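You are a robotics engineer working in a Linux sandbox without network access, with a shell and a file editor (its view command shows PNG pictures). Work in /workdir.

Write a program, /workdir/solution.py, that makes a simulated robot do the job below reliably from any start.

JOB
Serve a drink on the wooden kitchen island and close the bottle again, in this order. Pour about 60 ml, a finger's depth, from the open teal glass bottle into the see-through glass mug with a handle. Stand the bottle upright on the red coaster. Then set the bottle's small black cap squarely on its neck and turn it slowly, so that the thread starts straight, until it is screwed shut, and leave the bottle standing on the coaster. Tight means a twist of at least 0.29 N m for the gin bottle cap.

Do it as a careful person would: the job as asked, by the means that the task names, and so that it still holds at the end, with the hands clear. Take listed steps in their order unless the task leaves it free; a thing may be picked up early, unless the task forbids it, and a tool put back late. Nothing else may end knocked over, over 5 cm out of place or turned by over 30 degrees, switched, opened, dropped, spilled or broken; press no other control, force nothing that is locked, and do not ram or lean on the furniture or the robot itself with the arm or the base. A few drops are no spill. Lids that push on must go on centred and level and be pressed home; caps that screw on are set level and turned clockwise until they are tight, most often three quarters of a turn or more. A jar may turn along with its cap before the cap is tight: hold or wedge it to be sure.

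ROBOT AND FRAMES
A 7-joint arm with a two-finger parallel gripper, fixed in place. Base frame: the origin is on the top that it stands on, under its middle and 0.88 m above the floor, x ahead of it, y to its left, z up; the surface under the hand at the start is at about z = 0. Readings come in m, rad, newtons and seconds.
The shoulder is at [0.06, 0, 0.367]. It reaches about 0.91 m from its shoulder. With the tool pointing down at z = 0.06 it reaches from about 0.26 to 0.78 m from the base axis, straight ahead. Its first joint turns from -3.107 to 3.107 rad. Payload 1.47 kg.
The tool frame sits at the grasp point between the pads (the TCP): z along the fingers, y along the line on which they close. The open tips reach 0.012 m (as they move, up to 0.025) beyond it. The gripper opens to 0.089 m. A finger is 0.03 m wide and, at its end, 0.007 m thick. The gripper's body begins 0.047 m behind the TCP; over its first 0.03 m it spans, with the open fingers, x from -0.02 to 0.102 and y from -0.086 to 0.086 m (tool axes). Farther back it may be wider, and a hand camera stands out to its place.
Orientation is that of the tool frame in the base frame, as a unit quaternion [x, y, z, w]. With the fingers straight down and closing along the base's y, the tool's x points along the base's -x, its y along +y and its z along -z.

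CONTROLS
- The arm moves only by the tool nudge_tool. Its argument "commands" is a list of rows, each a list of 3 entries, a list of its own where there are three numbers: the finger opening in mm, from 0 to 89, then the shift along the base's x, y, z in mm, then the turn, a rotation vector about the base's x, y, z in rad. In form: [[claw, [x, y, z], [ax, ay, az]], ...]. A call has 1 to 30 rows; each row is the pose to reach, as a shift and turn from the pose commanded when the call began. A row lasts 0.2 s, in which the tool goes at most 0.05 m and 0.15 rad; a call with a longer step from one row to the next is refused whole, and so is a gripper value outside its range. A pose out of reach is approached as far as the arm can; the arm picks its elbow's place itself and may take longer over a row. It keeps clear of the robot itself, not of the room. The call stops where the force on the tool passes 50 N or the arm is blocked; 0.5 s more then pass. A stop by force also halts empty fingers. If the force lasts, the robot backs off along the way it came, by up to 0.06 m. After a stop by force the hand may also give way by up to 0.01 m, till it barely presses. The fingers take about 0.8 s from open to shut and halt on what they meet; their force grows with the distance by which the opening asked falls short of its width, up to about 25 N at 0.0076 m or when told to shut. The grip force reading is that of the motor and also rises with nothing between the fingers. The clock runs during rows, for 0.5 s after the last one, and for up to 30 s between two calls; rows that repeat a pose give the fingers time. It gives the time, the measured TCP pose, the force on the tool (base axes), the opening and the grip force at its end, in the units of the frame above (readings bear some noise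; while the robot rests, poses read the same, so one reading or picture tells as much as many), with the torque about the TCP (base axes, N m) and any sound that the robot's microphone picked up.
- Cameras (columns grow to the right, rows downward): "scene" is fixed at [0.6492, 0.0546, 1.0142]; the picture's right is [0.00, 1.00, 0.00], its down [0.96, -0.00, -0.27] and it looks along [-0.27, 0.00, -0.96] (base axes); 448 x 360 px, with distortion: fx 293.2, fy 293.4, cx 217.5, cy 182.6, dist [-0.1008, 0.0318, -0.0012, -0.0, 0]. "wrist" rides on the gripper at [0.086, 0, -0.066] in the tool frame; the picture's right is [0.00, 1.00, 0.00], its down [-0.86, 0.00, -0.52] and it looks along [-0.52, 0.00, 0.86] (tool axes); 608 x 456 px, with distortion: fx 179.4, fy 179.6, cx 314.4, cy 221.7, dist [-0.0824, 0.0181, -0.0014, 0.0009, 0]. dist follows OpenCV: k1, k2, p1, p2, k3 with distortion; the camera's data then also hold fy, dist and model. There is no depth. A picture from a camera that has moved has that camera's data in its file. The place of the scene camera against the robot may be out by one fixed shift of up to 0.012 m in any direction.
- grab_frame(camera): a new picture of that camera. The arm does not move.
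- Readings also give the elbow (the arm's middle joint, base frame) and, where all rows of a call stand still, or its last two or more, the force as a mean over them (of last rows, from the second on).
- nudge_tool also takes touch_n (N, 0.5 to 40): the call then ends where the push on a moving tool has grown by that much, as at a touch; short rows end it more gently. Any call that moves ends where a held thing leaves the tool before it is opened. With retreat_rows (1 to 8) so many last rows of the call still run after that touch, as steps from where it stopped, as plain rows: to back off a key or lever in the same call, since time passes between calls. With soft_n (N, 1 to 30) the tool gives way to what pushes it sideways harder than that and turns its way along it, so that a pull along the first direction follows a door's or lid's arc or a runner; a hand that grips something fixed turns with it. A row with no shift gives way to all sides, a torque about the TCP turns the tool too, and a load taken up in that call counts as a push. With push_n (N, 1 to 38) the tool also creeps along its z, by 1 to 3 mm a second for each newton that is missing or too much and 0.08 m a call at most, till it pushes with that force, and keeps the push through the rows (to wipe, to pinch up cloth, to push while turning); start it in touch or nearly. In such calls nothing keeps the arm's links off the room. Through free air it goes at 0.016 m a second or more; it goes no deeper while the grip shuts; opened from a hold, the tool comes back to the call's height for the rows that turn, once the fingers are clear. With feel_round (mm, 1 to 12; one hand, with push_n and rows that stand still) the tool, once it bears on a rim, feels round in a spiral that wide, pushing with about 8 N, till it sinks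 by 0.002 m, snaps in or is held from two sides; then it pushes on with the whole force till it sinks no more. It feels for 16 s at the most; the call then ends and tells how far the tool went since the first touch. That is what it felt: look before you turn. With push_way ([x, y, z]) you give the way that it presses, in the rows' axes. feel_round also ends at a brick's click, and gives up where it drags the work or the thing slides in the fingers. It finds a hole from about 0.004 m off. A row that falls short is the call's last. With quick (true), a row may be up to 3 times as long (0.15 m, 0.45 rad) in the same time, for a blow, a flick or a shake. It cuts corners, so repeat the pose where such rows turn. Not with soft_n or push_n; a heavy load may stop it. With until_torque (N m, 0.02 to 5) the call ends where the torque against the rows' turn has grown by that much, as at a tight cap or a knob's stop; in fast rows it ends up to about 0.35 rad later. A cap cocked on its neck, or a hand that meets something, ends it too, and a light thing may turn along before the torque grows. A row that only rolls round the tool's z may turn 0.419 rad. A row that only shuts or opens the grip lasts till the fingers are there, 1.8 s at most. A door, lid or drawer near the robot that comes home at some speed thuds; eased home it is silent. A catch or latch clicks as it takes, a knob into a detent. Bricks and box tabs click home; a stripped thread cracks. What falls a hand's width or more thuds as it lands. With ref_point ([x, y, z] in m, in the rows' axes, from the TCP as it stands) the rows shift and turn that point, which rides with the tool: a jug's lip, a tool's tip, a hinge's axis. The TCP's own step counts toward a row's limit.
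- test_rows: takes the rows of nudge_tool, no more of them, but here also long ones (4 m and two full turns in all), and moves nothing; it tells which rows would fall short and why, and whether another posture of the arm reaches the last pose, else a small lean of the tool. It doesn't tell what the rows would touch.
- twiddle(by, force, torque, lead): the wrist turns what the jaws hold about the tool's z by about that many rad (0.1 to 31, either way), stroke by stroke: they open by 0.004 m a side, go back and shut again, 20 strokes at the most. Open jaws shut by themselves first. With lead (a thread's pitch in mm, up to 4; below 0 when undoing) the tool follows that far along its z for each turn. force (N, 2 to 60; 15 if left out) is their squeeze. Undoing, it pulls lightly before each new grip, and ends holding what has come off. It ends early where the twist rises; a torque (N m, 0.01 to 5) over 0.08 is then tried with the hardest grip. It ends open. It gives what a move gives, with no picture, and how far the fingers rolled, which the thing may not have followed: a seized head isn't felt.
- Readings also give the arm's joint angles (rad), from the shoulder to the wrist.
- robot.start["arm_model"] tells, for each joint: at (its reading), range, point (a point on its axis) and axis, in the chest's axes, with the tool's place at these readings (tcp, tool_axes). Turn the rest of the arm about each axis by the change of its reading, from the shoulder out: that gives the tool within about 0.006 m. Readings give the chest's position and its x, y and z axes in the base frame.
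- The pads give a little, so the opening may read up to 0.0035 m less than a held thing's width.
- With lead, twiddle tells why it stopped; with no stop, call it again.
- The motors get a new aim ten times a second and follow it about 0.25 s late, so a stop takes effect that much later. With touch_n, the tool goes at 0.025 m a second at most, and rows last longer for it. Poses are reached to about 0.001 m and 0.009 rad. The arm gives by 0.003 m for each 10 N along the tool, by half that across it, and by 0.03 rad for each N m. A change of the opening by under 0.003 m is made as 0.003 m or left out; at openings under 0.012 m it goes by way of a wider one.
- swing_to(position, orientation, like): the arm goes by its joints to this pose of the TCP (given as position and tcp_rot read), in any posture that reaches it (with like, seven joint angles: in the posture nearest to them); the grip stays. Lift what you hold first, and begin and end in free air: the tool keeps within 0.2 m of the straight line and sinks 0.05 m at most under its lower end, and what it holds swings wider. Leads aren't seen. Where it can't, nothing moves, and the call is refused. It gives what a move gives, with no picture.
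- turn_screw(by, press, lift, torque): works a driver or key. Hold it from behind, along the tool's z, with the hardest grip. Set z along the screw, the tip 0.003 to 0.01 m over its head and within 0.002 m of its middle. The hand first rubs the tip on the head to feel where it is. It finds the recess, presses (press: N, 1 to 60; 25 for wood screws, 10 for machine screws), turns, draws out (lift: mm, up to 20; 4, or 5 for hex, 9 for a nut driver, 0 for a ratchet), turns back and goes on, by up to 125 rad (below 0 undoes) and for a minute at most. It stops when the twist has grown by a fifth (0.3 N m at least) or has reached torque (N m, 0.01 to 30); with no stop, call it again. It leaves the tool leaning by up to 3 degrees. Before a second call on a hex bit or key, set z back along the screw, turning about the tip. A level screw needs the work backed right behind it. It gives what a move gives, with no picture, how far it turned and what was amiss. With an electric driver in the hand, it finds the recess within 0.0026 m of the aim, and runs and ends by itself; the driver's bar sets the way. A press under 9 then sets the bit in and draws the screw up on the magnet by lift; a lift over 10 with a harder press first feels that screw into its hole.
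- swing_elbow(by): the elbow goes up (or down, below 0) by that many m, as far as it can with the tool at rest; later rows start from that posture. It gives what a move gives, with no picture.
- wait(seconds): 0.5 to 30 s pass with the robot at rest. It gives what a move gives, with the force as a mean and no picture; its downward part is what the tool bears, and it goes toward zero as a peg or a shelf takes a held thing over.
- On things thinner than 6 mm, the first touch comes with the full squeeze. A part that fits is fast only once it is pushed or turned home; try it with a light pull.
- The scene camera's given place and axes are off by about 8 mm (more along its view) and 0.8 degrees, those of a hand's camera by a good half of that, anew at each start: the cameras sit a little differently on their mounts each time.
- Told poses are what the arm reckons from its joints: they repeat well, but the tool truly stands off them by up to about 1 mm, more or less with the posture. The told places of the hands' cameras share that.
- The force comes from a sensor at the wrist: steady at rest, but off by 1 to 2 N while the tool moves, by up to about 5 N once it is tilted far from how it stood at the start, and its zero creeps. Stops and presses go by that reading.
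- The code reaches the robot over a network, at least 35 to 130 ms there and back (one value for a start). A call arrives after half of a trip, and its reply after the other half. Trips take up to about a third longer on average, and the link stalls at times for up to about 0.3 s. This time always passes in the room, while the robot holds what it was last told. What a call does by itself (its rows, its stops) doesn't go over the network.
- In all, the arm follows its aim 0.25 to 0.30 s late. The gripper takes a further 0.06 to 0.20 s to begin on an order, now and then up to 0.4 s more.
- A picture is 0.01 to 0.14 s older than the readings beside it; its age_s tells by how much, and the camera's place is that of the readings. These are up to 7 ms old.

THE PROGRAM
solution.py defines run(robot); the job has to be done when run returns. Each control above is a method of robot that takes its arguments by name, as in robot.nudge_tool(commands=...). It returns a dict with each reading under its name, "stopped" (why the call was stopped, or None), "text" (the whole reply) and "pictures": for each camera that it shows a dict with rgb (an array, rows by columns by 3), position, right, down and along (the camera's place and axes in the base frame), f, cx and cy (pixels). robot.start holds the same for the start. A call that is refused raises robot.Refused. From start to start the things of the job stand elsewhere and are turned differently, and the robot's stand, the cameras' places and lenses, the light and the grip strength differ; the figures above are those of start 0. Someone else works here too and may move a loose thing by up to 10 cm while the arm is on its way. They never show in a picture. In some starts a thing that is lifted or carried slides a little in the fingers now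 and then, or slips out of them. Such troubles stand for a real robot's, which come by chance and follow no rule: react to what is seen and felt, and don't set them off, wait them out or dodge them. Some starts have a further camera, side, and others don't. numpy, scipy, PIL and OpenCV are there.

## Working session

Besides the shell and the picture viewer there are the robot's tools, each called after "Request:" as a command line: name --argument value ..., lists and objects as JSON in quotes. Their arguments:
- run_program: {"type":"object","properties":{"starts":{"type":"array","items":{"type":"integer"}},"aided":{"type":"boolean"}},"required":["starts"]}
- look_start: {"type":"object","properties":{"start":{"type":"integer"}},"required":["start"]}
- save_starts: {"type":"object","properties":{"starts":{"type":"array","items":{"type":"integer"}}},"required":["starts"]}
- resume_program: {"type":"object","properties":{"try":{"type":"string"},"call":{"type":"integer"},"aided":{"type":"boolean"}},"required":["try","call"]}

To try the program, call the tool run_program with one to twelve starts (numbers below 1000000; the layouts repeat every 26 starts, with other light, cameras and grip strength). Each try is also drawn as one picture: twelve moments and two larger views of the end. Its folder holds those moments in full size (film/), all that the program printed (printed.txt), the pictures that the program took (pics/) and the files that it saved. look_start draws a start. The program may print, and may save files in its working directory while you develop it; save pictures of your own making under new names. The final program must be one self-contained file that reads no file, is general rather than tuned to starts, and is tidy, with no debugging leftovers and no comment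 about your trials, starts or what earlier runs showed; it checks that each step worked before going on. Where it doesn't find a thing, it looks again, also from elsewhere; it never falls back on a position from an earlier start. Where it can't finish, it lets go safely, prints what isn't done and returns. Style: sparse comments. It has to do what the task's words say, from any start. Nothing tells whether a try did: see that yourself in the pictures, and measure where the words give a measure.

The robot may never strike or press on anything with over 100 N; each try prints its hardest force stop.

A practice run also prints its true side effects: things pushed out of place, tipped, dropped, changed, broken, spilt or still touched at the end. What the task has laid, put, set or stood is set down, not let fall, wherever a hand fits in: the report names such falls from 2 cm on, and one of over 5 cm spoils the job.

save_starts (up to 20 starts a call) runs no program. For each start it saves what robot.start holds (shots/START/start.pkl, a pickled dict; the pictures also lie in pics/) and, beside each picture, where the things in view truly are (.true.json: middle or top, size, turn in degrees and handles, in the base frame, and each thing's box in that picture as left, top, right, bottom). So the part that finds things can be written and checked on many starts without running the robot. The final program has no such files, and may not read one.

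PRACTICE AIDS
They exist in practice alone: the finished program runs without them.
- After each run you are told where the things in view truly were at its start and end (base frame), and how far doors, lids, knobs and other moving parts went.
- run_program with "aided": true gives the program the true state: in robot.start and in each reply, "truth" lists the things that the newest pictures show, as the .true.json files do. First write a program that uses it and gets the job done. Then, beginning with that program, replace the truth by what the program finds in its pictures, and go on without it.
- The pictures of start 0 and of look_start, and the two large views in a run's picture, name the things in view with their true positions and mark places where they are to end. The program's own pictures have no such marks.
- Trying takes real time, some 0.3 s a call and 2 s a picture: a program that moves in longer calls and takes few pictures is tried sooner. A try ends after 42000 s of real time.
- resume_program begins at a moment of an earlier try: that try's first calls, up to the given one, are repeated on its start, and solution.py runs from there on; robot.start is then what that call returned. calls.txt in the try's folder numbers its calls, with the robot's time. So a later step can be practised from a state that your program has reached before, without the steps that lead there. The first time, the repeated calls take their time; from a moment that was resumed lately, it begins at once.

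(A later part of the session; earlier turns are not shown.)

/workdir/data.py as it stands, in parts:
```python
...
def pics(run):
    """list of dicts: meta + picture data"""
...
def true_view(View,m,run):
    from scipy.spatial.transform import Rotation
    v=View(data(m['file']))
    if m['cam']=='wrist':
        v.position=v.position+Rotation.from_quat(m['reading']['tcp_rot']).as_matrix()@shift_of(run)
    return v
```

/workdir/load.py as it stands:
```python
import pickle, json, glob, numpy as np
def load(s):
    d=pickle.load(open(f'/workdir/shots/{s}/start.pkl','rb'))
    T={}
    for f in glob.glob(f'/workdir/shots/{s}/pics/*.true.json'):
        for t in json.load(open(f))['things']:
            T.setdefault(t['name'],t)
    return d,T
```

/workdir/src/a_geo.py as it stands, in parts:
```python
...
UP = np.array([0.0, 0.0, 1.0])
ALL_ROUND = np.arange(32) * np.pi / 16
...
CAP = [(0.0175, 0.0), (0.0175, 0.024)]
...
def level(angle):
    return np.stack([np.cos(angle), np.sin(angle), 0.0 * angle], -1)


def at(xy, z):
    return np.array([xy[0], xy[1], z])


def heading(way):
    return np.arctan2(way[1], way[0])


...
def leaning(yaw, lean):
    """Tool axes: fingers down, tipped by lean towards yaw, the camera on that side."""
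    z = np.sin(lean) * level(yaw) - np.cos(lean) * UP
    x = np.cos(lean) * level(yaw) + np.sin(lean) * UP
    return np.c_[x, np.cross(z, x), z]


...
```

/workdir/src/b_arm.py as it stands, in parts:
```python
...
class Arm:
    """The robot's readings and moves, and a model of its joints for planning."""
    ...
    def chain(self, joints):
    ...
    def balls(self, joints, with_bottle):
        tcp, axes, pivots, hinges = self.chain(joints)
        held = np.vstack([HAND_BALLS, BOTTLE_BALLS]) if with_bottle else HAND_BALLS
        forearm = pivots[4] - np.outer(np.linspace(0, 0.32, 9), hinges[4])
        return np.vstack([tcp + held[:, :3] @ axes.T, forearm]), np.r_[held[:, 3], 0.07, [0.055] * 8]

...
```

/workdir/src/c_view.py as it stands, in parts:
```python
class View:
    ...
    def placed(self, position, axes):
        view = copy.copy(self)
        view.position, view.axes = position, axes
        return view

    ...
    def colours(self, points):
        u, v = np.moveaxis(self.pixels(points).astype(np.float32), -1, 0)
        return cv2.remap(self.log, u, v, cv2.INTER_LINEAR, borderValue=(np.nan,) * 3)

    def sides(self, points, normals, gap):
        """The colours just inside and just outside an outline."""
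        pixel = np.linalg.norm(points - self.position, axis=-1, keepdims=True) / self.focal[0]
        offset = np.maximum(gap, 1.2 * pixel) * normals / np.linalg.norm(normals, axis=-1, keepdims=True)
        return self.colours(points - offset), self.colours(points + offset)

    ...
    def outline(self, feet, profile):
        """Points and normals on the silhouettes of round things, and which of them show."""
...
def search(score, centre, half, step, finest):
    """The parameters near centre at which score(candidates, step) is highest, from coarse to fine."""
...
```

Request:
run_program --starts '[0,2,5,7,9,11]' --aided true

```text
start 0: the program ran to its end; ended at 62 s after 35 calls; force stops 0; side effects: none; picture: runs/020_start0/film.png
truly, at the start (base frame, m): gin bottle middle [0.638, 0.043, 0.122], turned -86.0 degrees; glass mug middle [0.376, 0.108, 0.05], turned 84.0 degrees; coaster middle [0.507, -0.016, 0.003], turned -93.0 degrees; strawberry middle [0.452, -0.141, 0.015], turned -105.0 degrees; strawberry middle [0.425, -0.161, 0.016], turned 22.0 degrees; strawberry middle [0.373, -0.139, 0.015], turned -3.0 degrees; milk jug middle [0.26, -0.162, 0.065], turned 90.0 degrees; cream jug middle [0.59, -0.173, 0.045], turned 90.0 degrees; strawberry middle [0.417, -0.195, 0.017], turned -13.0 degrees; punnet middle [0.42, -0.17, 0.015], turned 0.0 degrees; strawberry middle [0.461, -0.194, 0.016], turned -20.0 degrees; strawberry middle [0.378, -0.189, 0.017], turned 1.0 degrees; blender lid middle [0.35, -0.45, 0.3], turned 180.0 degrees
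truly, at the end (base frame, m): gin bottle middle [0.638, 0.043, 0.122], turned -86.0 degrees; glass mug middle [0.376, 0.108, 0.05], turned 84.0 degrees; coaster middle [0.507, -0.016, 0.003], turned -93.0 degrees; gin bottle cap middle [0.77, 0.03, 0.012], turned 0.0 degrees; batter jug middle [0.85, -0.203, 0.055], turned 90.0 degrees; teaspoon middle [0.69, -0.18, 0.004], turned 85.0 degrees; cream jug middle [0.59, -0.173, 0.045], turned 90.0 degrees; fork middle [0.745, -0.2, 0.002], turned 92.0 degrees
truly, parts that move: mixer whisk turns from 0 (shut) to 360 (open) degrees: -0 at the start, -0 to -0 on the way, -0 at the end

start 2: the program ran to its end; ended at 112 s after 64 calls; force stops 0; side effects: none; picture: runs/020_start2/film.png
truly, at the start (base frame, m): gin bottle middle [0.679, -0.035, 0.122], turned 115.0 degrees; glass mug middle [0.328, 0.097, 0.05], turned -166.0 degrees; coaster middle [0.514, 0.028, 0.003], turned -148.0 degrees; blender lid middle [0.35, -0.45, 0.3], turned 180.0 degrees; blender jug middle [0.325, -0.45, 0.203], turned -180.0 degrees; blender rotor middle [0.35, -0.45, 0.127], turned to -0.0 degrees (shut 0.0, open 360.0); blender speed dial middle [0.35, -0.362, 0.048], turned to 0.0 degrees (shut 0.0, open 120.0); jug blender middle [0.35, -0.45, 0.067], turned 180.0 degrees; milk jug middle [0.26, -0.162, 0.065], turned 90.0 degrees; mixer head middle [0.69, -0.441, 0.247], turned to -0.0 degrees (shut 0.0, open 52.0); strawberry middle [0.378, -0.189, 0.017], turned 1.0 degrees; strawberry middle [0.417, -0.195, 0.017], turned -13.0 degrees; frothing jug middle [0.086, -0.413, 0.097], turned 130.0 degrees; strawberry middle [0.461, -0.194, 0.016], turned -20.0 degrees; strawberry middle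 [0.425, -0.161, 0.016], turned 22.0 degrees; strawberry middle [0.373, -0.139, 0.015], turned -3.0 degrees
truly, at the end (base frame, m): gin bottle middle [0.679, -0.035, 0.122], turned 115.0 degrees; glass mug middle [0.328, 0.097, 0.05], turned -166.0 degrees; coaster middle [0.514, 0.029, 0.003], turned -146.0 degrees; gin bottle cap middle [0.559, 0.114, 0.012], turned -19.0 degrees; cream jug middle [0.59, -0.173, 0.045], turned 90.0 degrees; strawberry middle [0.452, -0.141, 0.015], turned -105.0 degrees
truly, parts that move: blender rotor turns from 0 (shut) to 360 (open) degrees: -0 at the start, -0 to -0 on the way, -0 at the end; blender speed dial turns from 0 (shut) to 120 (open) degrees: 0 at the start, 0 to 0 on the way, 0 at the end; mixer head turns from 0 (shut) to 52 (open) degrees: -0 at the start, -0 to -0 on the way, -0 at the end

start 5: the program ran to its end; ended at 103 s after 80 calls; force stops 0; side effects: none; picture: runs/020_start5/film.png
truly, at the start (base frame, m): gin bottle middle [0.653, -0.012, 0.122], turned -142.0 degrees; glass mug middle [0.265, -0.012, 0.05], turned -103.0 degrees; coaster middle [0.508, 0.041, 0.003], turned -101.0 degrees
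truly, at the end (base frame, m): gin bottle middle [0.647, -0.015, 0.122], turned -142.0 degrees; glass mug middle [0.265, -0.012, 0.05], turned -103.0 degrees; coaster middle [0.508, 0.041, 0.003], turned -101.0 degrees; gin bottle cap middle [0.771, 0.03, 0.012], turned -1.0 degrees; batter jug middle [0.85, -0.203, 0.055], turned 90.0 degrees; teaspoon middle [0.69, -0.18, 0.004], turned 85.0 degrees; cream jug middle [0.59, -0.173, 0.045], turned 90.0 degrees; fork middle [0.745, -0.2, 0.002], turned 92.0 degrees
truly, parts that move: mixer whisk turns from 0 (shut) to 360 (open) degrees: -0 at the start, -0 to -0 on the way, -0 at the end

start 7: the program ran to its end; ended at 34 s after 30 calls; force stops 0; side effects: none; picture: runs/020_start7/film.png
truly, at the start (base frame, m): gin bottle middle [0.659, -0.005, 0.122], turned -150.0 degrees; glass mug middle [0.297, 0.047, 0.05], turned -179.0 degrees; coaster middle [0.486, -0.035, 0.003], turned 84.0 degrees; milk jug middle [0.26, -0.162, 0.065], turned 90.0 degrees; blender lid middle [0.35, -0.45, 0.3], turned 180.0 degrees; strawberry middle [0.373, -0.139, 0.015], turned -3.0 degrees; strawberry middle [0.425, -0.161, 0.016], turned 22.0 degrees; strawberry middle [0.378, -0.189, 0.017], turned 1.0 degrees; strawberry middle [0.452, -0.141, 0.015], turned -105.0 degrees; strawberry middle [0.417, -0.195, 0.017], turned -13.0 degrees; punnet middle [0.42, -0.17, 0.015], turned 0.0 degrees; strawberry middle [0.461, -0.194, 0.016], turned -20.0 degrees; blender jug middle [0.325, -0.45, 0.203], turned -180.0 degrees; cream jug middle [0.59, -0.173, 0.045], turned 90.0 degrees
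truly, at the end (base frame, m): gin bottle middle [0.659, -0.005, 0.122], turned -150.0 degrees; glass mug middle [0.297, 0.047, 0.05], turned -179.0 degrees; coaster middle [0.486, -0.035, 0.003], turned 84.0 degrees

start 9: the program ran to its end; ended at 166 s after 100 calls; force stops 0; side effects: none; picture: runs/020_start9/film.png
truly, at the start (base frame, m): gin bottle middle [0.65, -0.031, 0.122], turned -179.0 degrees; glass mug middle [0.335, 0.051, 0.05], turned -147.0 degrees; coaster middle [0.512, 0.108, 0.003], turned -13.0 degrees; milk jug middle [0.26, -0.162, 0.065], turned 90.0 degrees; strawberry middle [0.373, -0.139, 0.015], turned -3.0 degrees; strawberry middle [0.452, -0.141, 0.015], turned -105.0 degrees; strawberry middle [0.425, -0.161, 0.016], turned 22.0 degrees; strawberry middle [0.378, -0.189, 0.017], turned 1.0 degrees; punnet middle [0.42, -0.17, 0.015], turned 0.0 degrees; strawberry middle [0.417, -0.195, 0.017], turned -13.0 degrees; strawberry middle [0.461, -0.194, 0.016], turned -20.0 degrees; cream jug middle [0.59, -0.173, 0.045], turned 90.0 degrees; blender lid middle [0.35, -0.45, 0.3], turned 180.0 degrees
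truly, at the end (base frame, m): gin bottle middle [0.65, -0.031, 0.122], turned -179.0 degrees; glass mug middle [0.335, 0.051, 0.05], turned -147.0 degrees; coaster middle [0.519, 0.11, 0.003], turned -13.0 degrees; gin bottle cap middle [0.505, 0.093, 0.023], turned -164.0 degrees; strawberry middle [0.452, -0.141, 0.015], turned -105.0 degrees; cream jug middle [0.59, -0.173, 0.045], turned 90.0 degrees; strawberry middle [0.425, -0.161, 0.016], turned 22.0 degrees; strawberry middle [0.373, -0.139, 0.015], turned -3.0 degrees; punnet middle [0.42, -0.17, 0.015], turned 0.0 degrees; strawberry middle [0.461, -0.194, 0.016], turned -20.0 degrees

start 11: the program ran to its end; ended at 294 s after 156 calls; force stops 0; side effects: none; picture: runs/020_start11/film.png
truly, at the start (base frame, m): gin bottle middle [0.772, 0.105, 0.122], turned -92.0 degrees; glass mug middle [0.301, 0.104, 0.05], turned 3.0 degrees; coaster middle [0.524, 0.011, 0.003], turned 88.0 degrees; blender lid middle [0.35, -0.45, 0.3], turned 180.0 degrees; blender jug middle [0.325, -0.45, 0.203], turned -180.0 degrees; milk jug middle [0.26, -0.162, 0.065], turned 90.0 degrees; blender rotor middle [0.35, -0.45, 0.127], turned to -0.0 degrees (shut 0.0, open 360.0); strawberry middle [0.417, -0.195, 0.017], turned -13.0 degrees; strawberry middle [0.378, -0.189, 0.017], turned 1.0 degrees; strawberry middle [0.425, -0.161, 0.016], turned 22.0 degrees; strawberry middle [0.373, -0.139, 0.015], turned -3.0 degrees; strawberry middle [0.452, -0.141, 0.015], turned -105.0 degrees; strawberry middle [0.461, -0.194, 0.016], turned -20.0 degrees; punnet middle [0.42, -0.17, 0.015], turned 0.0 degrees; blender speed dial middle [0.35, -0.362, 0.048], turned to 0.0 degrees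 (shut 0.0, open 120.0); cream jug middle [0.59, -0.173, 0.045], turned 90.0 degrees
truly, at the end (base frame, m): gin bottle middle [0.772, 0.105, 0.122], turned -92.0 degrees; glass mug middle [0.301, 0.104, 0.05], turned 3.0 degrees; coaster middle [0.54, 0.031, 0.003], turned 88.0 degrees; gin bottle cap middle [0.615, 0.078, 0.012], turned -108.0 degrees; cream jug middle [0.59, -0.173, 0.045], turned 90.0 degrees; teaspoon middle [0.69, -0.18, 0.004], turned 85.0 degrees; strawberry middle [0.452, -0.141, 0.015], turned -105.0 degrees
truly, parts that move: blender rotor turns from 0 (shut) to 360 (open) degrees: -0 at the start, -0 to -0 on the way, -0 at the end; blender speed dial turns from 0 (shut) to 120 (open) degrees: 0 at the start, 0 to 0 on the way, 0 at the end; mixer whisk turns from 0 (shut) to 360 (open) degrees: -0 at the start, -0 to -0 on the way, -0 at the end
```

```bash
cd /workdir; cat > sl.sh <<'E'
# short log
grep -v '^$' runs/$1/printed.txt | sed 's/ T \[[^]]*\]//; s/ g [0-9.]*//; s/ [0-9.]*s fit .*//; s/stopped in row \([0-9]*\): the force on.*/TOUCH\1/'
E
for s in 0 7 5; do echo "--- $s"; sh sl.sh 020_start$s | awk '/KIND/{f=1} f' | grep -v '> survey\|swing' | sed 's/ q \[[^]]*\]//' | cut -c1-190 | head -32; done
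```

```text
--- 0
KIND 1
 #10 nudge 18.8 [0.7725, 0.0311, 0.3085] F [0.1, -0.1, -0.3] w 0.0889  
  > _flip cap [0.7679 0.031 ] 0.66 [0.66] err [-2.1  1. ]
Trouble: there is no free way for the arm
== let_go
 #12 nudge 21.4 [0.7724, 0.0307, 0.3095] F [0.07, 0.07, -0.33] w 0.0889  
 #13 nudge 22.6 [0.7598, 0.0294, 0.3601] F [0.1, 0.0, -0.2] w 0.0889  
== survey
== take_cap
 #21 nudge 39.1 [0.7728, 0.0318, 0.3105] F [0.3, 0.1, 0.3] w 0.0889  
  > take_cap cap [0.7687 0.0313] 0.66 [0.66] err [-1.3  1.3]
 #23 nudge 42.0 [0.7691, 0.0312, 0.0895] F [-0.1, 0.3, 0.1] w 0.0889  
  > take_cap cap [0.7695 0.0301] 0.59 [0.59] err [-0.5  0.1]
 #25 nudge 43.4 [0.7694, 0.0303, 0.0547] F [0.2, 0.0, 0.0] w 0.0889  
 #26 nudge 45.4 [0.7703, 0.0304, 0.0306] F [0.2, 0.2, 0.1] w 0.0889  
  >cap [0.7703 0.03  ] 0.47 [0.52] err [0.3 0. ]
 #28 nudge 47.3 [0.7701, 0.0302, 0.0305] F [0.04, 0.19, 0.05] w 0.0338  
 #29 nudge 49.1 [0.7698, 0.0297, 0.0505] F [-0.2, 0.2, 0.1] w 0.0338  K[0.77, 0.029, 0.032] y0.0 t0 in[-9, 0, 16] 
 #30 nudge 51.8 [0.7695, 0.0296, 0.3096] F [0.0, 0.1, -0.3] w 0.0338  K[0.769, 0.029, 0.291] y0.0 t0 in[-10, 0, 16] 
HELD {'name': 'gin bottle cap', 'centre': [0.769, 0.029, 0.291], 'size': [0.035, 0.035, 0.024], 'yaw': 0.0, 'tilt': 0, 'foot_top_z': [0.279, 0.303]}
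== let_go
 #32 nudge 55.3 [0.7703, 0.0302, 0.0556] F [0.0, 0.0, -0.2] w 0.0338  K[0.77, 0.03, 0.037] y0.0 t0 in[-9, 0, 16] 
 #33 nudge 57.8 [0.7703, 0.0305, 0.0306] F [-0.2, 0.1, 0.2] w 0.0338  K[0.77, 0.03, 0.012] y0.0 t0 in[-9, 0, 16] TOUCH8
 #34 nudge 59.5 [0.7702, 0.0306, 0.0304] F [0.03, 0.17, -0.14] w 0.0889  
 #35 nudge 62.2 [0.7589, 0.0301, 0.3605] F [-0.1, 0.1, 0.0] w 0.0889  
--- 7
KIND 1
Trouble: there is no free way for the arm
== let_go
 #9 nudge 9.5 [0.62, 0.2159, 0.3998] F [0.2, 0.2, 0.54] w 0.0888  
== survey
== take_cap
Trouble: there is no free way for the arm
== let_go
 #16 nudge 17.2 [0.6196, 0.2166, 0.4] F [0.29, 0.15, 0.41] w 0.0888  
== survey
== take_cap
Trouble: there is no free way for the arm
== let_go
 #23 nudge 25.8 [0.6199, 0.2155, 0.3997] F [0.32, 0.26, 0.49] w 0.0888  
== survey
== take_cap
Trouble: there is no free way for the arm
== let_go
 #30 nudge 33.6 [0.6202, 0.2162, 0.4002] F [0.27, 0.2, 0.53] w 0.0888  
Not done: pour the drink; stand the bottle on the coaster; set the cap on; screw the cap shut
--- 5
KIND 0
 #10 nudge 13.6 [0.771, 0.0271, 0.3102] F [0.1, 0.0, -0.1] w 0.0889  
  > _flip cap [0.7715 0.028 ] 0.54 [0.54] err [ 1.5 -2. ]
Trouble: there is no free way for the arm
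== let_go
 #12 nudge 15.4 [0.7708, 0.0271, 0.3098] F [-0.01, 0.0, -0.19] w 0.0889  
 #13 nudge 16.6 [0.7593, 0.0268, 0.3604] F [-0.1, 0.1, -0.1] w 0.0889  
== survey
== take_cap
 #21 nudge 25.4 [0.7709, 0.0287, 0.3104] F [-0.1, 0.1, 0.1] w 0.0889  
  > take_cap cap [0.7719 0.0278] 0.54 [0.54] err [ 1.9 -2.2]
 #23 nudge 28.1 [0.7716, 0.0283, 0.0909] F [1.6, 0.9, 1.0] w 0.0889  B[0.65, -0.014, 0.122] y-142.0 t2 
  > take_cap cap [0.7707 0.0271] 0.49 [0.49] err [ 0.7 -2.9]
 #25 nudge 29.4 [0.771, 0.0274, 0.0545] F [1.6, 1.3, 1.0] w 0.0889  B[0.648, -0.015, 0.123] y-142.0 t3 
 #26 nudge 30.7 [0.7712, 0.0269, 0.0492] F [1.2, 0.5, -0.5] w 0.0889  B[0.648, -0.014, 0.122] y-142.0 t2 TOUCH4
Trouble: the fingers did not get round the cap
== let_go
 #27 nudge 31.8 [0.7711, 0.0272, 0.0496] F [1.69, 1.23, 0.68] w 0.0889  B[0.648, -0.015, 0.123] y-142.0 t2 
 #28 nudge 34.2 [0.7587, 0.0264, 0.3602] F [0.2, -0.1, -0.2] w 0.0889  B[0.652, -0.013, 0.122] y-142.0 t0 
== survey
== take_cap
 #36 nudge 43.0 [0.7703, 0.0303, 0.3103] F [0.1, 0.2, 0.1] w 0.0889  
  > take_cap cap [0.7708 0.0284] 0.54 [0.54] err [ 0.8 -1.6]
 #38 nudge 45.7 [0.7713, 0.0284, 0.0908] F [1.5, 0.4, 0.5] w 0.0889  B[0.649, -0.014, 0.122] y-142.0 t1 
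  > take_cap cap [0.7707 0.0272] 0.49 [0.49] err [ 0.7 -2.8]
 #40 nudge 47.0 [0.7711, 0.0272, 0.0542] F [1.7, 0.8, 0.5] w 0.0889  B[0.648, -0.015, 0.122] y-142.0 t2 
 #41 nudge 48.2 [0.7713, 0.0277, 0.0537] F [2.0, 0.5, 0.7] w 0.0889  B[0.648, -0.014, 0.122] y-142.0 t1 TOUCH3
Trouble: the fingers did not get round the cap
== let_go
 #42 nudge 49.2 [0.7711, 0.0278, 0.0536] F [2.03, 0.59, 0.59] w 0.0889  
 #43 nudge 51.8 [0.7592, 0.0267, 0.3595] F [0.2, 0.1, -0.1] w 0.0889  B[0.652, -0.013, 0.122] y-142.0 t0 
== survey
```

```bash
cd /workdir && sh sl.sh 020_start5 | grep '#2[0-6] ' | cut -c1-200; ls runs/020_start5/film; cat > t_x.py <<'E'
for f in 'a_geo b_arm c_view d_shapes e_eyes f_job'.split(): exec(open('src/%s.py'%f).read())
from load import load
import re,sys
np.set_printoptions(precision=3,suppress=True,linewidth=200)
class Rb: pass
d,T=load(5); r=Rb(); r.start=d; arm=Arm(r)
for l in open('runs/020_start5/printed.txt'):
    if re.match(' #(23|25|26) ',l):
        q=np.array(eval(re.search(r' q (\[[^]]*\])',l).group(1))); tcp,ax,piv,h=arm.chain(q)
        print(tcp,ax[:,2],ax[:,0]); c,rad=arm.balls(q,False)
        for z in (0.1,0.17,0.21,0.243): print('  bottle axis at',z,'in tool',ax.T@(np.array([0.653,-0.012,z])-tcp))
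        print(ax.T@(piv[4:]-tcp).T)
E
python3 t_x.py
```

```text
 #20 swing 24.0 [0.711, 0.0268, 0.3596] F [-0.2, 0.2, -0.1] w 0.0889 q [0.13, 0.5, 0.01, 1.34, -0.34, 1.16, 1.22]  
 #21 nudge 25.4 [0.7709, 0.0287, 0.3104] F [-0.1, 0.1, 0.1] w 0.0889 q [0.13, 0.78, -0.0, 1.03, -0.33, 1.19, 1.2]  
 #23 nudge 28.1 [0.7716, 0.0283, 0.0909] F [1.6, 0.9, 1.0] w 0.0889 q [0.15, 1.05, -0.06, 1.19, -0.37, 0.77, 1.34]  B[0.65, -0.014, 0.122] y-142.0 t2 
 #25 nudge 29.4 [0.771, 0.0274, 0.0545] F [1.6, 1.3, 1.0] w 0.0889 q [0.15, 1.13, -0.07, 1.16, -0.37, 0.73, 1.35]  B[0.648, -0.015, 0.123] y-142.0 t3 
 #26 nudge 30.7 [0.7712, 0.0269, 0.0492] F [1.2, 0.5, -0.5] w 0.0889 q [0.15, 1.14, -0.07, 1.14, -0.37, 0.74, 1.35]  B[0.648, -0.014, 0.122] y-142.0 t2 TOUCH4
00_0s.png
01_7s.png
02_15s.png
03_21s.png
04_28s.png
05_39s.png
06_52s.png
07_63s.png
08_75s.png
09_80s.png
10_93s.png
11_103s.png
[0.772 0.029 0.09 ] [ 0.196 -0.28  -0.94 ] [ 0.534 -0.773  0.342]
  bottle axis at 0.1 in tool [-0.029  0.121 -0.021]
  bottle axis at 0.17 in tool [-0.005  0.121 -0.087]
  bottle axis at 0.21 in tool [ 0.009  0.12  -0.125]
  bottle axis at 0.243 in tool [ 0.02   0.12  -0.156]
[[-0.017 -0.017 -0.   ]
 [ 0.074  0.074 -0.   ]
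 [-0.247 -0.247 -0.15 ]]
[0.769 0.026 0.051] [ 0.187 -0.281 -0.941] [ 0.539 -0.772  0.338]
  bottle axis at 0.1 in tool [-0.016  0.117 -0.058]
  bottle axis at 0.17 in tool [ 0.007  0.118 -0.123]
  bottle axis at 0.21 in tool [ 0.021  0.118 -0.161]
  bottle axis at 0.243 in tool [ 0.032  0.118 -0.192]
[[-0.017 -0.017 -0.   ]
 [ 0.074  0.074 -0.   ]
 [-0.247 -0.247 -0.15 ]]
[0.771 0.026 0.051] [ 0.188 -0.284 -0.94 ] [ 0.537 -0.772  0.34 ]
  bottle axis at 0.1 in tool [-0.018  0.119 -0.058]
  bottle axis at 0.17 in tool [ 0.006  0.12  -0.123]
  bottle axis at 0.21 in tool [ 0.02   0.12  -0.161]
  bottle axis at 0.243 in tool [ 0.031  0.12  -0.192]
[[-0.017 -0.017 -0.   ]
 [ 0.074  0.074 -0.   ]
 [-0.247 -0.247 -0.15 ]]
```

View /workdir/runs/020_start5/film.png

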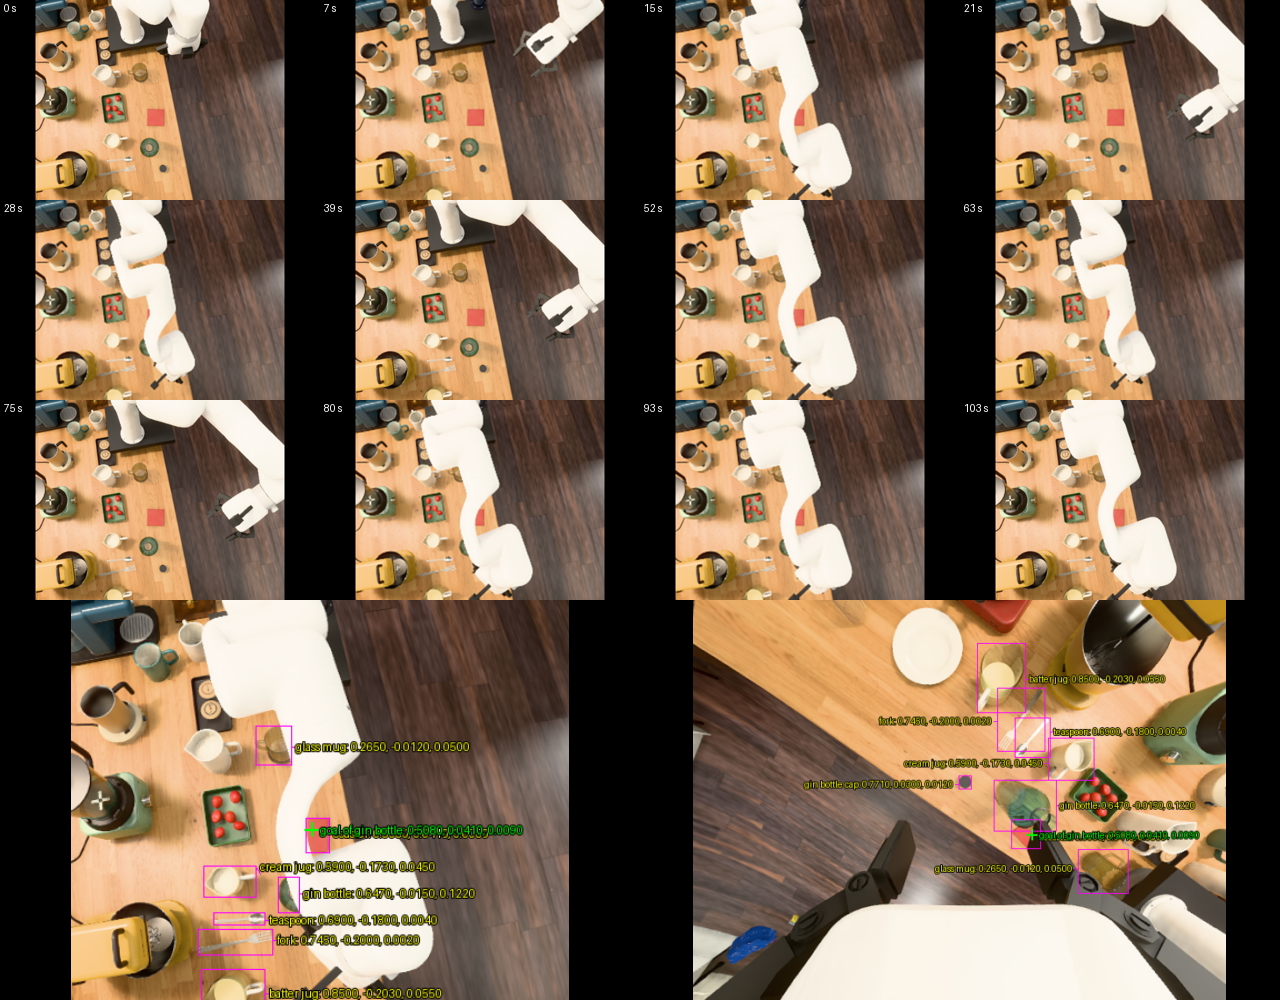

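```bash
cd /workdir && for s in 2 9 11; do echo "--- $s"; sh sl.sh 020_start$s | awk '/KIND/{f=1} f' | grep -v '> survey\|swing' | grep 'KIND\|NOW\|==\|Trouble\|HELD\|> up\|> end\|K\[\|TOUCH' | sed 's/ q \[[^]]*\]//; s/ F \[[^]]*\]//; s/ nudge//' | cut -c1-150 | head -62; done
```

```text
--- 2
KIND 0
== turn_cap
 #17 22.1 [0.7621, 0.043, 0.0296] w 0.0344  K[0.771, 0.031, 0.012] y0.0 t0 in[-2, 0, 23] 
 #18 27.6 [0.5456, 0.0903, 0.0547] w 0.0344  K[0.55, 0.075, 0.037] y-22.0 t1 in[-2, 0, 24] 
 #19 30.0 [0.5454, 0.0899, 0.0353] w 0.0344  K[0.55, 0.075, 0.018] y-22.0 t1 in[-2, 0, 23] TOUCH9
 #20 31.7 [0.5456, 0.0896, 0.0355] w 0.0888  K[0.551, 0.076, 0.016] y-23.0 t13 in[-4, -2, 24] 
== turn_cap
 #30 51.2 [0.5504, 0.0695, 0.0345] w 0.0368  C[0.522, 0.028, 0.003] y-146.0 t0 in[54, 23, 9] K[0.551, 0.078, 0.017] y-21.0 t13 in[0, 0, 19] 
 #31 56.5 [0.5532, 0.1, 0.0469] w 0.0347  C[0.521, 0.028, 0.003] y-146.0 t0 K[0.551, 0.08, 0.039] y-10.0 t97 in[2, 0, 22] 
 #32 58.6 [0.5534, 0.0995, 0.0305] w 0.0344  C[0.522, 0.028, 0.003] y-146.0 t0 K[0.551, 0.079, 0.022] y-8.0 t97 in[1, 0, 22] TOUCH8
 #33 60.3 [0.5531, 0.0991, 0.0304] w 0.0883  K[0.56, 0.112, 0.012] y-19.0 t180 in[-23, -5, -4] 
== turn_cap
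Trouble: the cap is not between the fingers
== let_go
== survey
== take_cap
 #57 97.1 [0.5599, 0.1139, 0.0268] w 0.0344  K[0.559, 0.113, 0.012] y-19.0 t180 in[-1, 1, 15] 
 #58 99.0 [0.56, 0.1139, 0.0465] w 0.0344  K[0.559, 0.113, 0.032] y-19.0 t180 in[-1, 1, 14] 
 #59 101.7 [0.5599, 0.1137, 0.3104] w 0.0344  K[0.559, 0.113, 0.296] y-19.0 t180 in[-1, 1, 14] 
HELD {'name': 'gin bottle cap', 'centre': [0.559, 0.113, 0.296], 'size': [0.035, 0.035, 0.024], 'yaw': -19.0, 'tilt': 180, 'foot_top_z': [0.283, 0.308
== let_go
 #61 105.2 [0.5598, 0.1142, 0.0512] w 0.0344  K[0.559, 0.114, 0.037] y-19.0 t180 in[-1, 0, 14] 
 #62 107.7 [0.5595, 0.1139, 0.0268] w 0.0344  K[0.559, 0.113, 0.012] y-19.0 t180 in[-1, 1, 15] TOUCH8
 #63 109.4 [0.5595, 0.1139, 0.0267] w 0.0888  K[0.559, 0.114, 0.012] y-19.0 t180 in[-1, 0, 15] 
--- 9
KIND 2
== turn_cap
 #18 31.1 [0.505, 0.106, 0.0546] w 0.0343  K[0.509, 0.092, 0.037] y-22.0 t0 in[-2, 0, 23] 
 #19 32.0 [0.5053, 0.1059, 0.0544] w 0.0343  K[0.51, 0.092, 0.037] y-22.0 t0 in[-2, -1, 23] 
 #20 34.4 [0.5059, 0.1058, 0.0354] w 0.0343  K[0.51, 0.091, 0.018] y-22.0 t0 in[-2, 0, 23] TOUCH9
== turn_cap
 #31 54.3 [0.5147, 0.0817, 0.0346] w 0.0343  C[0.516, 0.11, 0.003] y-13.0 t0 in[-11, -9, 40] K[0.512, 0.093, 0.018] y-22.0 t0 in[-3, 0, 20] 
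 #32 59.5 [0.502, 0.1138, 0.0467] w 0.0343  K[0.507, 0.098, 0.036] y15.0 t90 in[-2, -1, 20] 
 #33 61.3 [0.5042, 0.1118, 0.0346] w 0.0343  K[0.509, 0.096, 0.023] y15.0 t90 in[-3, 0, 20] TOUCH6
 #34 63.0 [0.5034, 0.1124, 0.0339] w 0.0888  K[0.509, 0.096, 0.023] y16.0 t90 in[-2, -1, 20] 
 #40 76.1 [0.5107, 0.0941, 0.0305] w 0.034  C[0.52, 0.111, 0.003] y-13.0 t0 in[-14, -14, 28] K[0.51, 0.096, 0.023] y16.0 t90 in[-2, 0, 8] 
 #41 79.5 [0.5086, 0.0918, 0.0408] w 0.034  C[0.519, 0.111, 0.003] y-13.0 t0 in[14, -16, 38] K[0.507, 0.092, 0.033] y103.0 t90 in[-2, -1, 8] 
 #42 81.1 [0.5093, 0.0919, 0.0308] w 0.034  C[0.52, 0.111, 0.003] y-13.0 t0 in[15, -16, 28] K[0.508, 0.092, 0.023] y103.0 t90 in[-1, 0, 8] TOUCH5
 #43 82.9 [0.5093, 0.092, 0.0306] w 0.0883  K[0.508, 0.09, 0.023] y103.0 t90 in[-2, 2, 8] 
NOW FIX
== take_cap
  > up 0.50 lying 0.52
  > end [-0.96 -0.29 -0.  ] [0.5064 0.0901] ([0.508, 0.09, 0.023], 103.0, 90)
== turn_cap
  > end [-0.96 -0.29 -0.  ] [0.5045 0.0894] ([0.508, 0.09, 0.023], 103.0, 90)
 #56 102.5 [0.507, 0.0888, 0.0306] w 0.034  C[0.521, 0.11, 0.003] y-13.0 t0 in[19, -16, 28] K[0.51, 0.09, 0.023] y106.0 t90 in[3, 0, 8] 
 #57 107.7 [0.5041, 0.0906, 0.0461] w 0.034  C[0.519, 0.11, 0.003] y-13.0 t0 in[15, 20, 43] K[0.504, 0.093, 0.038] y-165.0 t89 in[2, 1, 8] 
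 #58 109.8 [0.5066, 0.0909, 0.0307] w 0.034  K[0.506, 0.094, 0.023] y-165.0 t90 in[3, 0, 8] TOUCH8
 #59 111.4 [0.5056, 0.09, 0.0304] w 0.0888  K[0.505, 0.093, 0.023] y-164.0 t90 in[3, 0, 7] 
Trouble: the cap is not where it was
== let_go
== survey
== take_cap
Trouble: the cap is not where it was
== let_go
== survey
== take_cap
Trouble: the cap is not where it was
== let_go
== survey
== take_cap
Trouble: the cap is not where it was
== let_go
--- 11
KIND 1
== turn_cap
 #17 24.1 [0.7556, 0.0238, 0.0296] w 0.0344  K[0.768, 0.033, 0.012] y1.0 t0 in[-2, 0, 23] 
 #18 29.5 [0.585, 0.09, 0.0545] w 0.0344  K[0.589, 0.075, 0.037] y-112.0 t0 in[-2, 0, 23] 
 #19 32.2 [0.5862, 0.0902, 0.0294] w 0.0344  K[0.59, 0.075, 0.012] y-112.0 t0 in[-2, 0, 23] TOUCH11
== turn_cap
 #31 59.3 [0.5841, 0.0964, 0.0458] w 0.0344  C[0.533, 0.016, 0.003] y88.0 t0 K[0.59, 0.075, 0.034] y-164.0 t90 in[-1, 0, 25] 
 #32 61.5 [0.5841, 0.0954, 0.029] w 0.0344  K[0.59, 0.074, 0.017] y-164.0 t90 in[-1, 0, 25] TOUCH8
 #33 63.3 [0.5841, 0.0945, 0.0287] w 0.0884  K[0.589, 0.073, 0.017] y-164.0 t90 in[-1, 1, 25] 
== turn_cap
 #40 77.8 [0.5865, 0.0886, 0.0297] w 0.0344  K[0.59, 0.074, 0.017] y-164.0 t90 in[-8, 0, 18] 
 #41 84.1 [0.5783, 0.0768, 0.0555] w 0.0344  K[0.58, 0.076, 0.036] y127.0 t33 in[-8, 0, 18] 
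 #42 88.8 [0.5841, 0.095, 0.0514] w 0.0344  K[0.587, 0.083, 0.036] y64.0 t1 in[-8, 0, 18] 
 #43 91.5 [0.5846, 0.0943, 0.0275] w 0.0344  K[0.588, 0.082, 0.012] y64.0 t0 in[-8, 0, 18] TOUCH10
NOW FIX
== take_cap
  > up 0.57 lying 0.40
  > end [0. 0. 1.] [0.588 0.082] ([0.588, 0.082, 0.012], 64.0, 0)
 #55 111.4 [0.5887, 0.0821, 0.0455] w 0.034  K[0.589, 0.082, 0.032] y64.0 t0 in[0, 0, 13] 
 #56 114.0 [0.5877, 0.082, 0.3104] w 0.034  K[0.588, 0.082, 0.297] y64.0 t0 in[0, 0, 13] 
HELD {'name': 'gin bottle cap', 'centre': [0.588, 0.082, 0.297], 'size': [0.035, 0.035, 0.024], 'yaw': 64.0, 'tilt': 0, 'foot_top_z': [0.285, 0.309]}
== let_go
 #58 117.0 [0.5897, 0.0826, 0.0826] w 0.0  K[0.621, 0.106, 0.012] y-177.0 t180 stopped in row 12: the held thing left the tool; the commanded pose is
Trouble: stopped in row 12: the held thing left the tool; the commanded pose is now the measured one
== let_go
== survey
== take_cap
  > up 0.63 lying 0.56
  > end [-0. -0. -1.] [0.6216 0.1061] ([0.621, 0.106, 0.012], -177.0, 180)
== turn_cap
 #77 152.1 [0.6204, 0.0959, 0.0297] w 0.034  K[0.622, 0.106, 0.012] y-176.0 t180 in[-2, 0, 20] 
 #78 157.5 [0.5844, 0.0947, 0.0514] w 0.034  K[0.589, 0.078, 0.041] y-164.0 t90 in[-2, 0, 20] 
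 #79 160.1 [0.5843, 0.0937, 0.0274] w 0.034  K[0.589, 0.077, 0.017] y-164.0 t90 in[-2, 0, 20] TOUCH10
 #80 161.8 [0.5842, 0.0939, 0.0272] w 0.0888  K[0.585, 0.076, 0.017] y-164.0 t90 in[-2, 4, 20] 
  > up 0.44 lying 0.60
  > end [-0.29  0.96  0.  ] [0.5856 0.0765] ([0.585, 0.076, 0.017], -164.0, 90)
== turn_cap
  > end [ 0.29 -0.96 -0.  ] [0.5851 0.0754] ([0.585, 0.076, 0.017], -164.0, 90)
  > end [ 0.29 -0.96 -0.  ] [0.5846 0.0769] ([0.585, 0.076, 0.017], -164.0, 90)
 #98 194.3 [0.5907, 0.0613, 0.0346] w 0.0352  C[0.547, 0.021, 0.003] y88.0 t0 K[0.586, 0.08, 0.017] y-168.0 t90 in[-10, -1, 24] 
 #99 199.6 [0.5777, 0.0969, 0.046] w 0.0348  C[0.546, 0.021, 0.003] y88.0 t0 K[0.583, 0.08, 0.026] y-162.0 t3 in[-10, -1, 25] 
 #100 201.2 [0.5787, 0.0967, 0.0383] w 0.0348  K[0.584, 0.079, 0.018] y-162.0 t3 in[-10, 0, 25] TOUCH5
 #101 203.0 [0.579, 0.0963, 0.038] w 0.0888  K[0.585, 0.079, 0.015] y-168.0 t12 in[-13, -1, 26] 
  > up 0.61 lying 0.52
  > end [0. 0. 1.] [0.5834 0.0792] ([0.585, 0.079, 0.015], -168.0, 12)
 #111 218.9 [0.5857, 0.0796, 0.0304] w 0.0377  C[0.546, 0.023, 0.003] y88.0 t0 K[0.586, 0.079, 0.015] y-168.0 t11 in[0, 1, 15] 
Trouble: the cap is not between the fingers
== let_go
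 #112 220.9 [0.5854, 0.0797, 0.0305] w 0.0888  K[0.586, 0.08, 0.015] y-169.0 t12 in[0, 0, 16] 
== survey
== take_cap
  > up 0.57 lying 0.47
  > end [0. 0. 1.] [0.5851 0.0798] ([0.586, 0.08, 0.015], -169.0, 12)
 #128 244.0 [0.5884, 0.0784, 0.0307] w 0.034  C[0.542, 0.03, 0.003] y88.0 t0 K[0.59, 0.079, 0.015] y-168.0 t12 in[2, 0, 16] 
 #129 245.8 [0.5853, 0.0799, 0.0455] w 0.034  C[0.54, 0.031, 0.003] y89.0 t0 K[0.586, 0.081, 0.031] y-167.0 t13 in[1, 0, 15] 
 #130 248.5 [0.5849, 0.0804, 0.3108] w 0.034  K[0.586, 0.081, 0.296] y-167.0 t13 in[1, 0, 15] 
HELD {'name': 'gin bottle cap', 'centre': [0.586, 0.081, 0.296], 'size': [0.035, 0.035, 0.024], 'yaw': -167.0, 'tilt': 13, 'foot_top_z': [0.279, 0.312
== let_go
 #132 252.7 [0.5934, 0.0769, 0.0618] w 0.0044  K[0.602, 0.088, 0.02] y-123.0 t44 in[13, -4, 42] stopped in row 14: the held thing left the tool; the c
Trouble: stopped in row 14: the held thing left the tool; the commanded pose is now the measured one
== let_go
 #133 254.5 [0.5922, 0.0767, 0.0605] w 0.0884  K[0.615, 0.078, 0.012] y-104.0 t0 in[18, 12, 49] 
```

```bash
cd /workdir && sh sl.sh 020_start9 | grep '> take_cap cap\|> survey cap' | tail -5; cat > t_a.py <<'E'
from data import *
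import sys,time
for f in 'a_geo b_arm c_view d_shapes'.split(): exec(open('src/%s.py'%f).read())
np.set_printoptions(precision=2,suppress=True,linewidth=200)
def lin(view,feet,gap):
    points, normals, shown = view.outline(feet, CAP)
    inside, outside = view.sides(points, normals, gap)
    return np.average(np.nan_to_num(np.exp(outside)-np.exp(inside))[...,0],-1,shown)/100
def fit(views,near,end,sc):
    axes = np.eye(3) if end[2] else leaning(heading(end), np.pi / 2)
    views = [view.placed(view.position @ axes, axes.T @ view.axes) for view in views]
    offset = (0.012 if end[2] else 0.0175) * UP - 0.012 * end
    feet=lambda spots:(np.c_[spots, np.zeros(len(spots))] + offset) @ axes
    spot, value = search(lambda spots, gap: sum(sc(view, feet(spots), gap) for view in views), near, 0.015, 0.003, 0.0005)
    view, foot = views[-1], feet(spot[None])
    front = heading(view.position - foot[0]) + np.linspace(-0.9, 0.9, 16)
    face, rim, flank = (np.median(view.colours(view.rim(foot, *circle)[0])[0], 0).mean() for circle in
                        ((0.01, 0.024, ALL_ROUND), (0.0162, 0.024, front), (0.0175, 0.012, front)))
    to=view.position-foot[0]
    return value/len(views),spot,end,rim-face,flank-face,to[2]/np.linalg.norm(to)
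for run in sorted(sum((glob.glob(a) for a in sys.argv[1:]),[])):
    P=[m for m in pics(run) if m['cam']=='wrist' and 'take_cap' in m['stack']]; seen=set()
    for a,b in zip(P,P[1:]):
        if a['reading']['position'][2]>0.3 and 0.08<b['reading']['position'][2]<0.1:
            K=b['truth']['gin bottle cap']; key=(K['tilt']//30,K['yaw']//10)
            if key in seen: continue
            seen.add(key); V=[true_view(View,m,run) for m in (a,b)]; near=np.array(K['centre'][:2])+0.003; out=''
            for sc,vs in ((cap_score,V),(lin,V),(lin,V[:1])):
                sight=V[1].position-at(near,0)
                F=[fit(vs,near,l*np.copysign(1,l@sight),sc) for l in [UP,*level(ALL_ROUND/2)]]
                ly=max(F[1:],key=lambda f:f[0]); best=max(F,key=lambda f:f[0])
                out+=' | %+.2f'%np.log(F[0][0]/ly[0])
                if len(vs)==2: out+=' e%.1f y%4d h %.1f %.1f c%.1f'%(1000*np.linalg.norm(best[1]-K['centre'][:2]),np.degrees(heading(best[2])),*best[3:])
            print(run[5:8],run[-2:],'%3d'%b['n'],'t%3d y%4d'%(K['tilt'],K['yaw']),out)
E
python3 t_a.py 'runs/019*' 'runs/020*'
```

```text
  > survey cap [0.5052 0.0882] 0.58 [0.4  0.55 0.62 0.56] err [ 0.2 -4.8]
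  > take_cap cap [0.504  0.0904] 0.42 [0.42] err [-1.  -2.6]
  > take_cap cap [0.501  0.0914] 0.31 [0.31] err [-4.  -1.6]
  > survey cap [0.5052 0.0893] 0.58 [0.42 0.56 0.63 0.55] err [ 0.2 -3.7]
  > take_cap cap [0.5052 0.0895] 0.42 [0.42] err [ 0.2 -3.5]
019 12  48 t  0 y   0  | +0.19 e1.7 y   0 h -0.0 -0.0 c0.9 | +0.29 e2.3 y   0 h -0.0 -0.1 c0.9 | +0.26
019 30  48 t  0 y   0  | +0.37 e0.0 y   0 h -0.2 0.2 c1.0 | +0.42 e0.7 y   0 h -0.2 0.3 c1.0 | +0.40
019 32  49 t  0 y   0  | +0.26 e0.5 y   0 h -0.2 -0.5 c0.9 | +0.27 e0.7 y   0 h -0.3 -0.5 c0.9 | +0.28
019 32  70 t180 y-131  | +0.13 e1.2 y   0 h 1.4 1.0 c0.9 | +0.24 e0.7 y   0 h 1.4 1.0 c0.9 | +0.24
019 32 506 t 90 y-100  | -0.09 e0.0 y -11 h 1.0 1.5 c0.5 | -0.23 e0.0 y -11 h 1.0 1.5 c0.5 | -0.23
019 32 545 t  0 y  34  | +0.27 e0.0 y   0 h -0.1 -0.4 c0.9 | +0.30 e0.7 y   0 h -0.2 -0.4 c0.9 | +0.30
019 36  49 t  0 y   0  | +0.25 e0.7 y   0 h -0.1 -0.1 c0.9 | +0.33 e1.3 y   0 h -0.2 -0.1 c0.9 | +0.33
019 39  48 t  0 y   0  | +0.23 e1.5 y   0 h -0.2 -0.4 c0.9 | +0.24 e1.9 y   0 h -0.3 -0.4 c0.9 | +0.27
019 42  51 t  0 y   0  | +0.21 e1.8 y   0 h 0.4 0.5 c1.0 | +0.35 e1.8 y   0 h 0.4 0.5 c1.0 | +0.28
019 43  50 t  0 y   0  | +0.35 e2.3 y   0 h -0.3 -0.8 c0.9 | +0.36 e2.4 y   0 h -0.4 -0.8 c0.9 | +0.33
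019 43  69 t  0 y -19  | +0.41 e2.6 y   0 h -0.2 -0.6 c0.9 | +0.42 e2.8 y   0 h -0.3 -0.6 c0.9 | +0.39
019 43 110 t180 y-157  | +0.19 e1.9 y   0 h 1.5 1.2 c0.9 | +0.35 e1.8 y   0 h 1.5 1.1 c0.9 | +0.27
019 45  50 t  0 y   0  | +0.24 e0.0 y   0 h -0.1 -0.1 c0.9 | +0.30 e0.7 y   0 h -0.1 -0.1 c0.9 | +0.31
019 47  48 t  0 y   0  | +0.25 e0.7 y   0 h -0.1 -0.2 c0.9 | +0.32 e1.3 y   0 h -0.2 -0.2 c0.9 | +0.32
019 49  59 t  0 y  45  | +0.16 e2.3 y   0 h -0.3 -0.4 c0.9 | +0.17 e3.1 y   0 h -0.3 -0.3 c0.9 | +0.32
020 t0  24 t  0 y   0  | +0.36 e0.5 y   0 h -0.1 0.1 c1.0 | +0.38 e0.5 y   0 h -0.1 0.3 c1.0 | +0.38
020 11  50 t  0 y  64  | +0.35 e0.5 y   0 h -0.1 -1.0 c0.9 | +0.39 e0.5 y   0 h -0.3 -1.0 c0.9 | +0.29
020 11  71 t180 y-177  | +0.15 e0.9 y   0 h 1.7 0.8 c0.9 | +0.38 e0.9 y   0 h 1.7 0.8 c0.9 | +0.25
020 11  86 t 90 y-164  | -0.33 e0.7 y 106 h 0.0 0.5 c0.3 | -0.37 e0.7 y 106 h 0.0 0.5 c0.3 | -0.36
020 11 107 t 12 y-168  | +0.16 e1.9 y   0 h 0.1 0.3 c0.9 | +0.16 e1.3 y   0 h 0.1 0.3 c0.9 | +0.11
020 11 145 t  0 y-104  | +0.41 e1.3 y   0 h -0.3 -1.4 c0.9 | +0.47 e0.5 y   0 h -0.6 -1.5 c0.9 | +0.30
020 t2  53 t180 y -19  | +0.04 e2.4 y   0 h 1.2 1.1 c0.9 | +0.24 e1.9 y   0 h 1.3 1.1 c0.9 | +0.15
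020 t5  24 t  0 y   0  | +0.29 e2.5 y   0 h 0.1 0.1 c1.0 | +0.33 e3.2 y   0 h 0.1 0.2 c1.0 | +0.31
020 t9  49 t 90 y 103  | -0.04 e2.1 y  16 h 0.7 2.2 c0.6 | -0.18 e2.5 y  16 h 0.7 2.1 c0.6 | -0.16
020 t9  87 t 90 y-164  | -0.52 e2.9 y -73 h -0.1 -0.5 c0.2 | -0.55 e3.1 y -73 h -0.1 -0.5 c0.2 | -0.37
```

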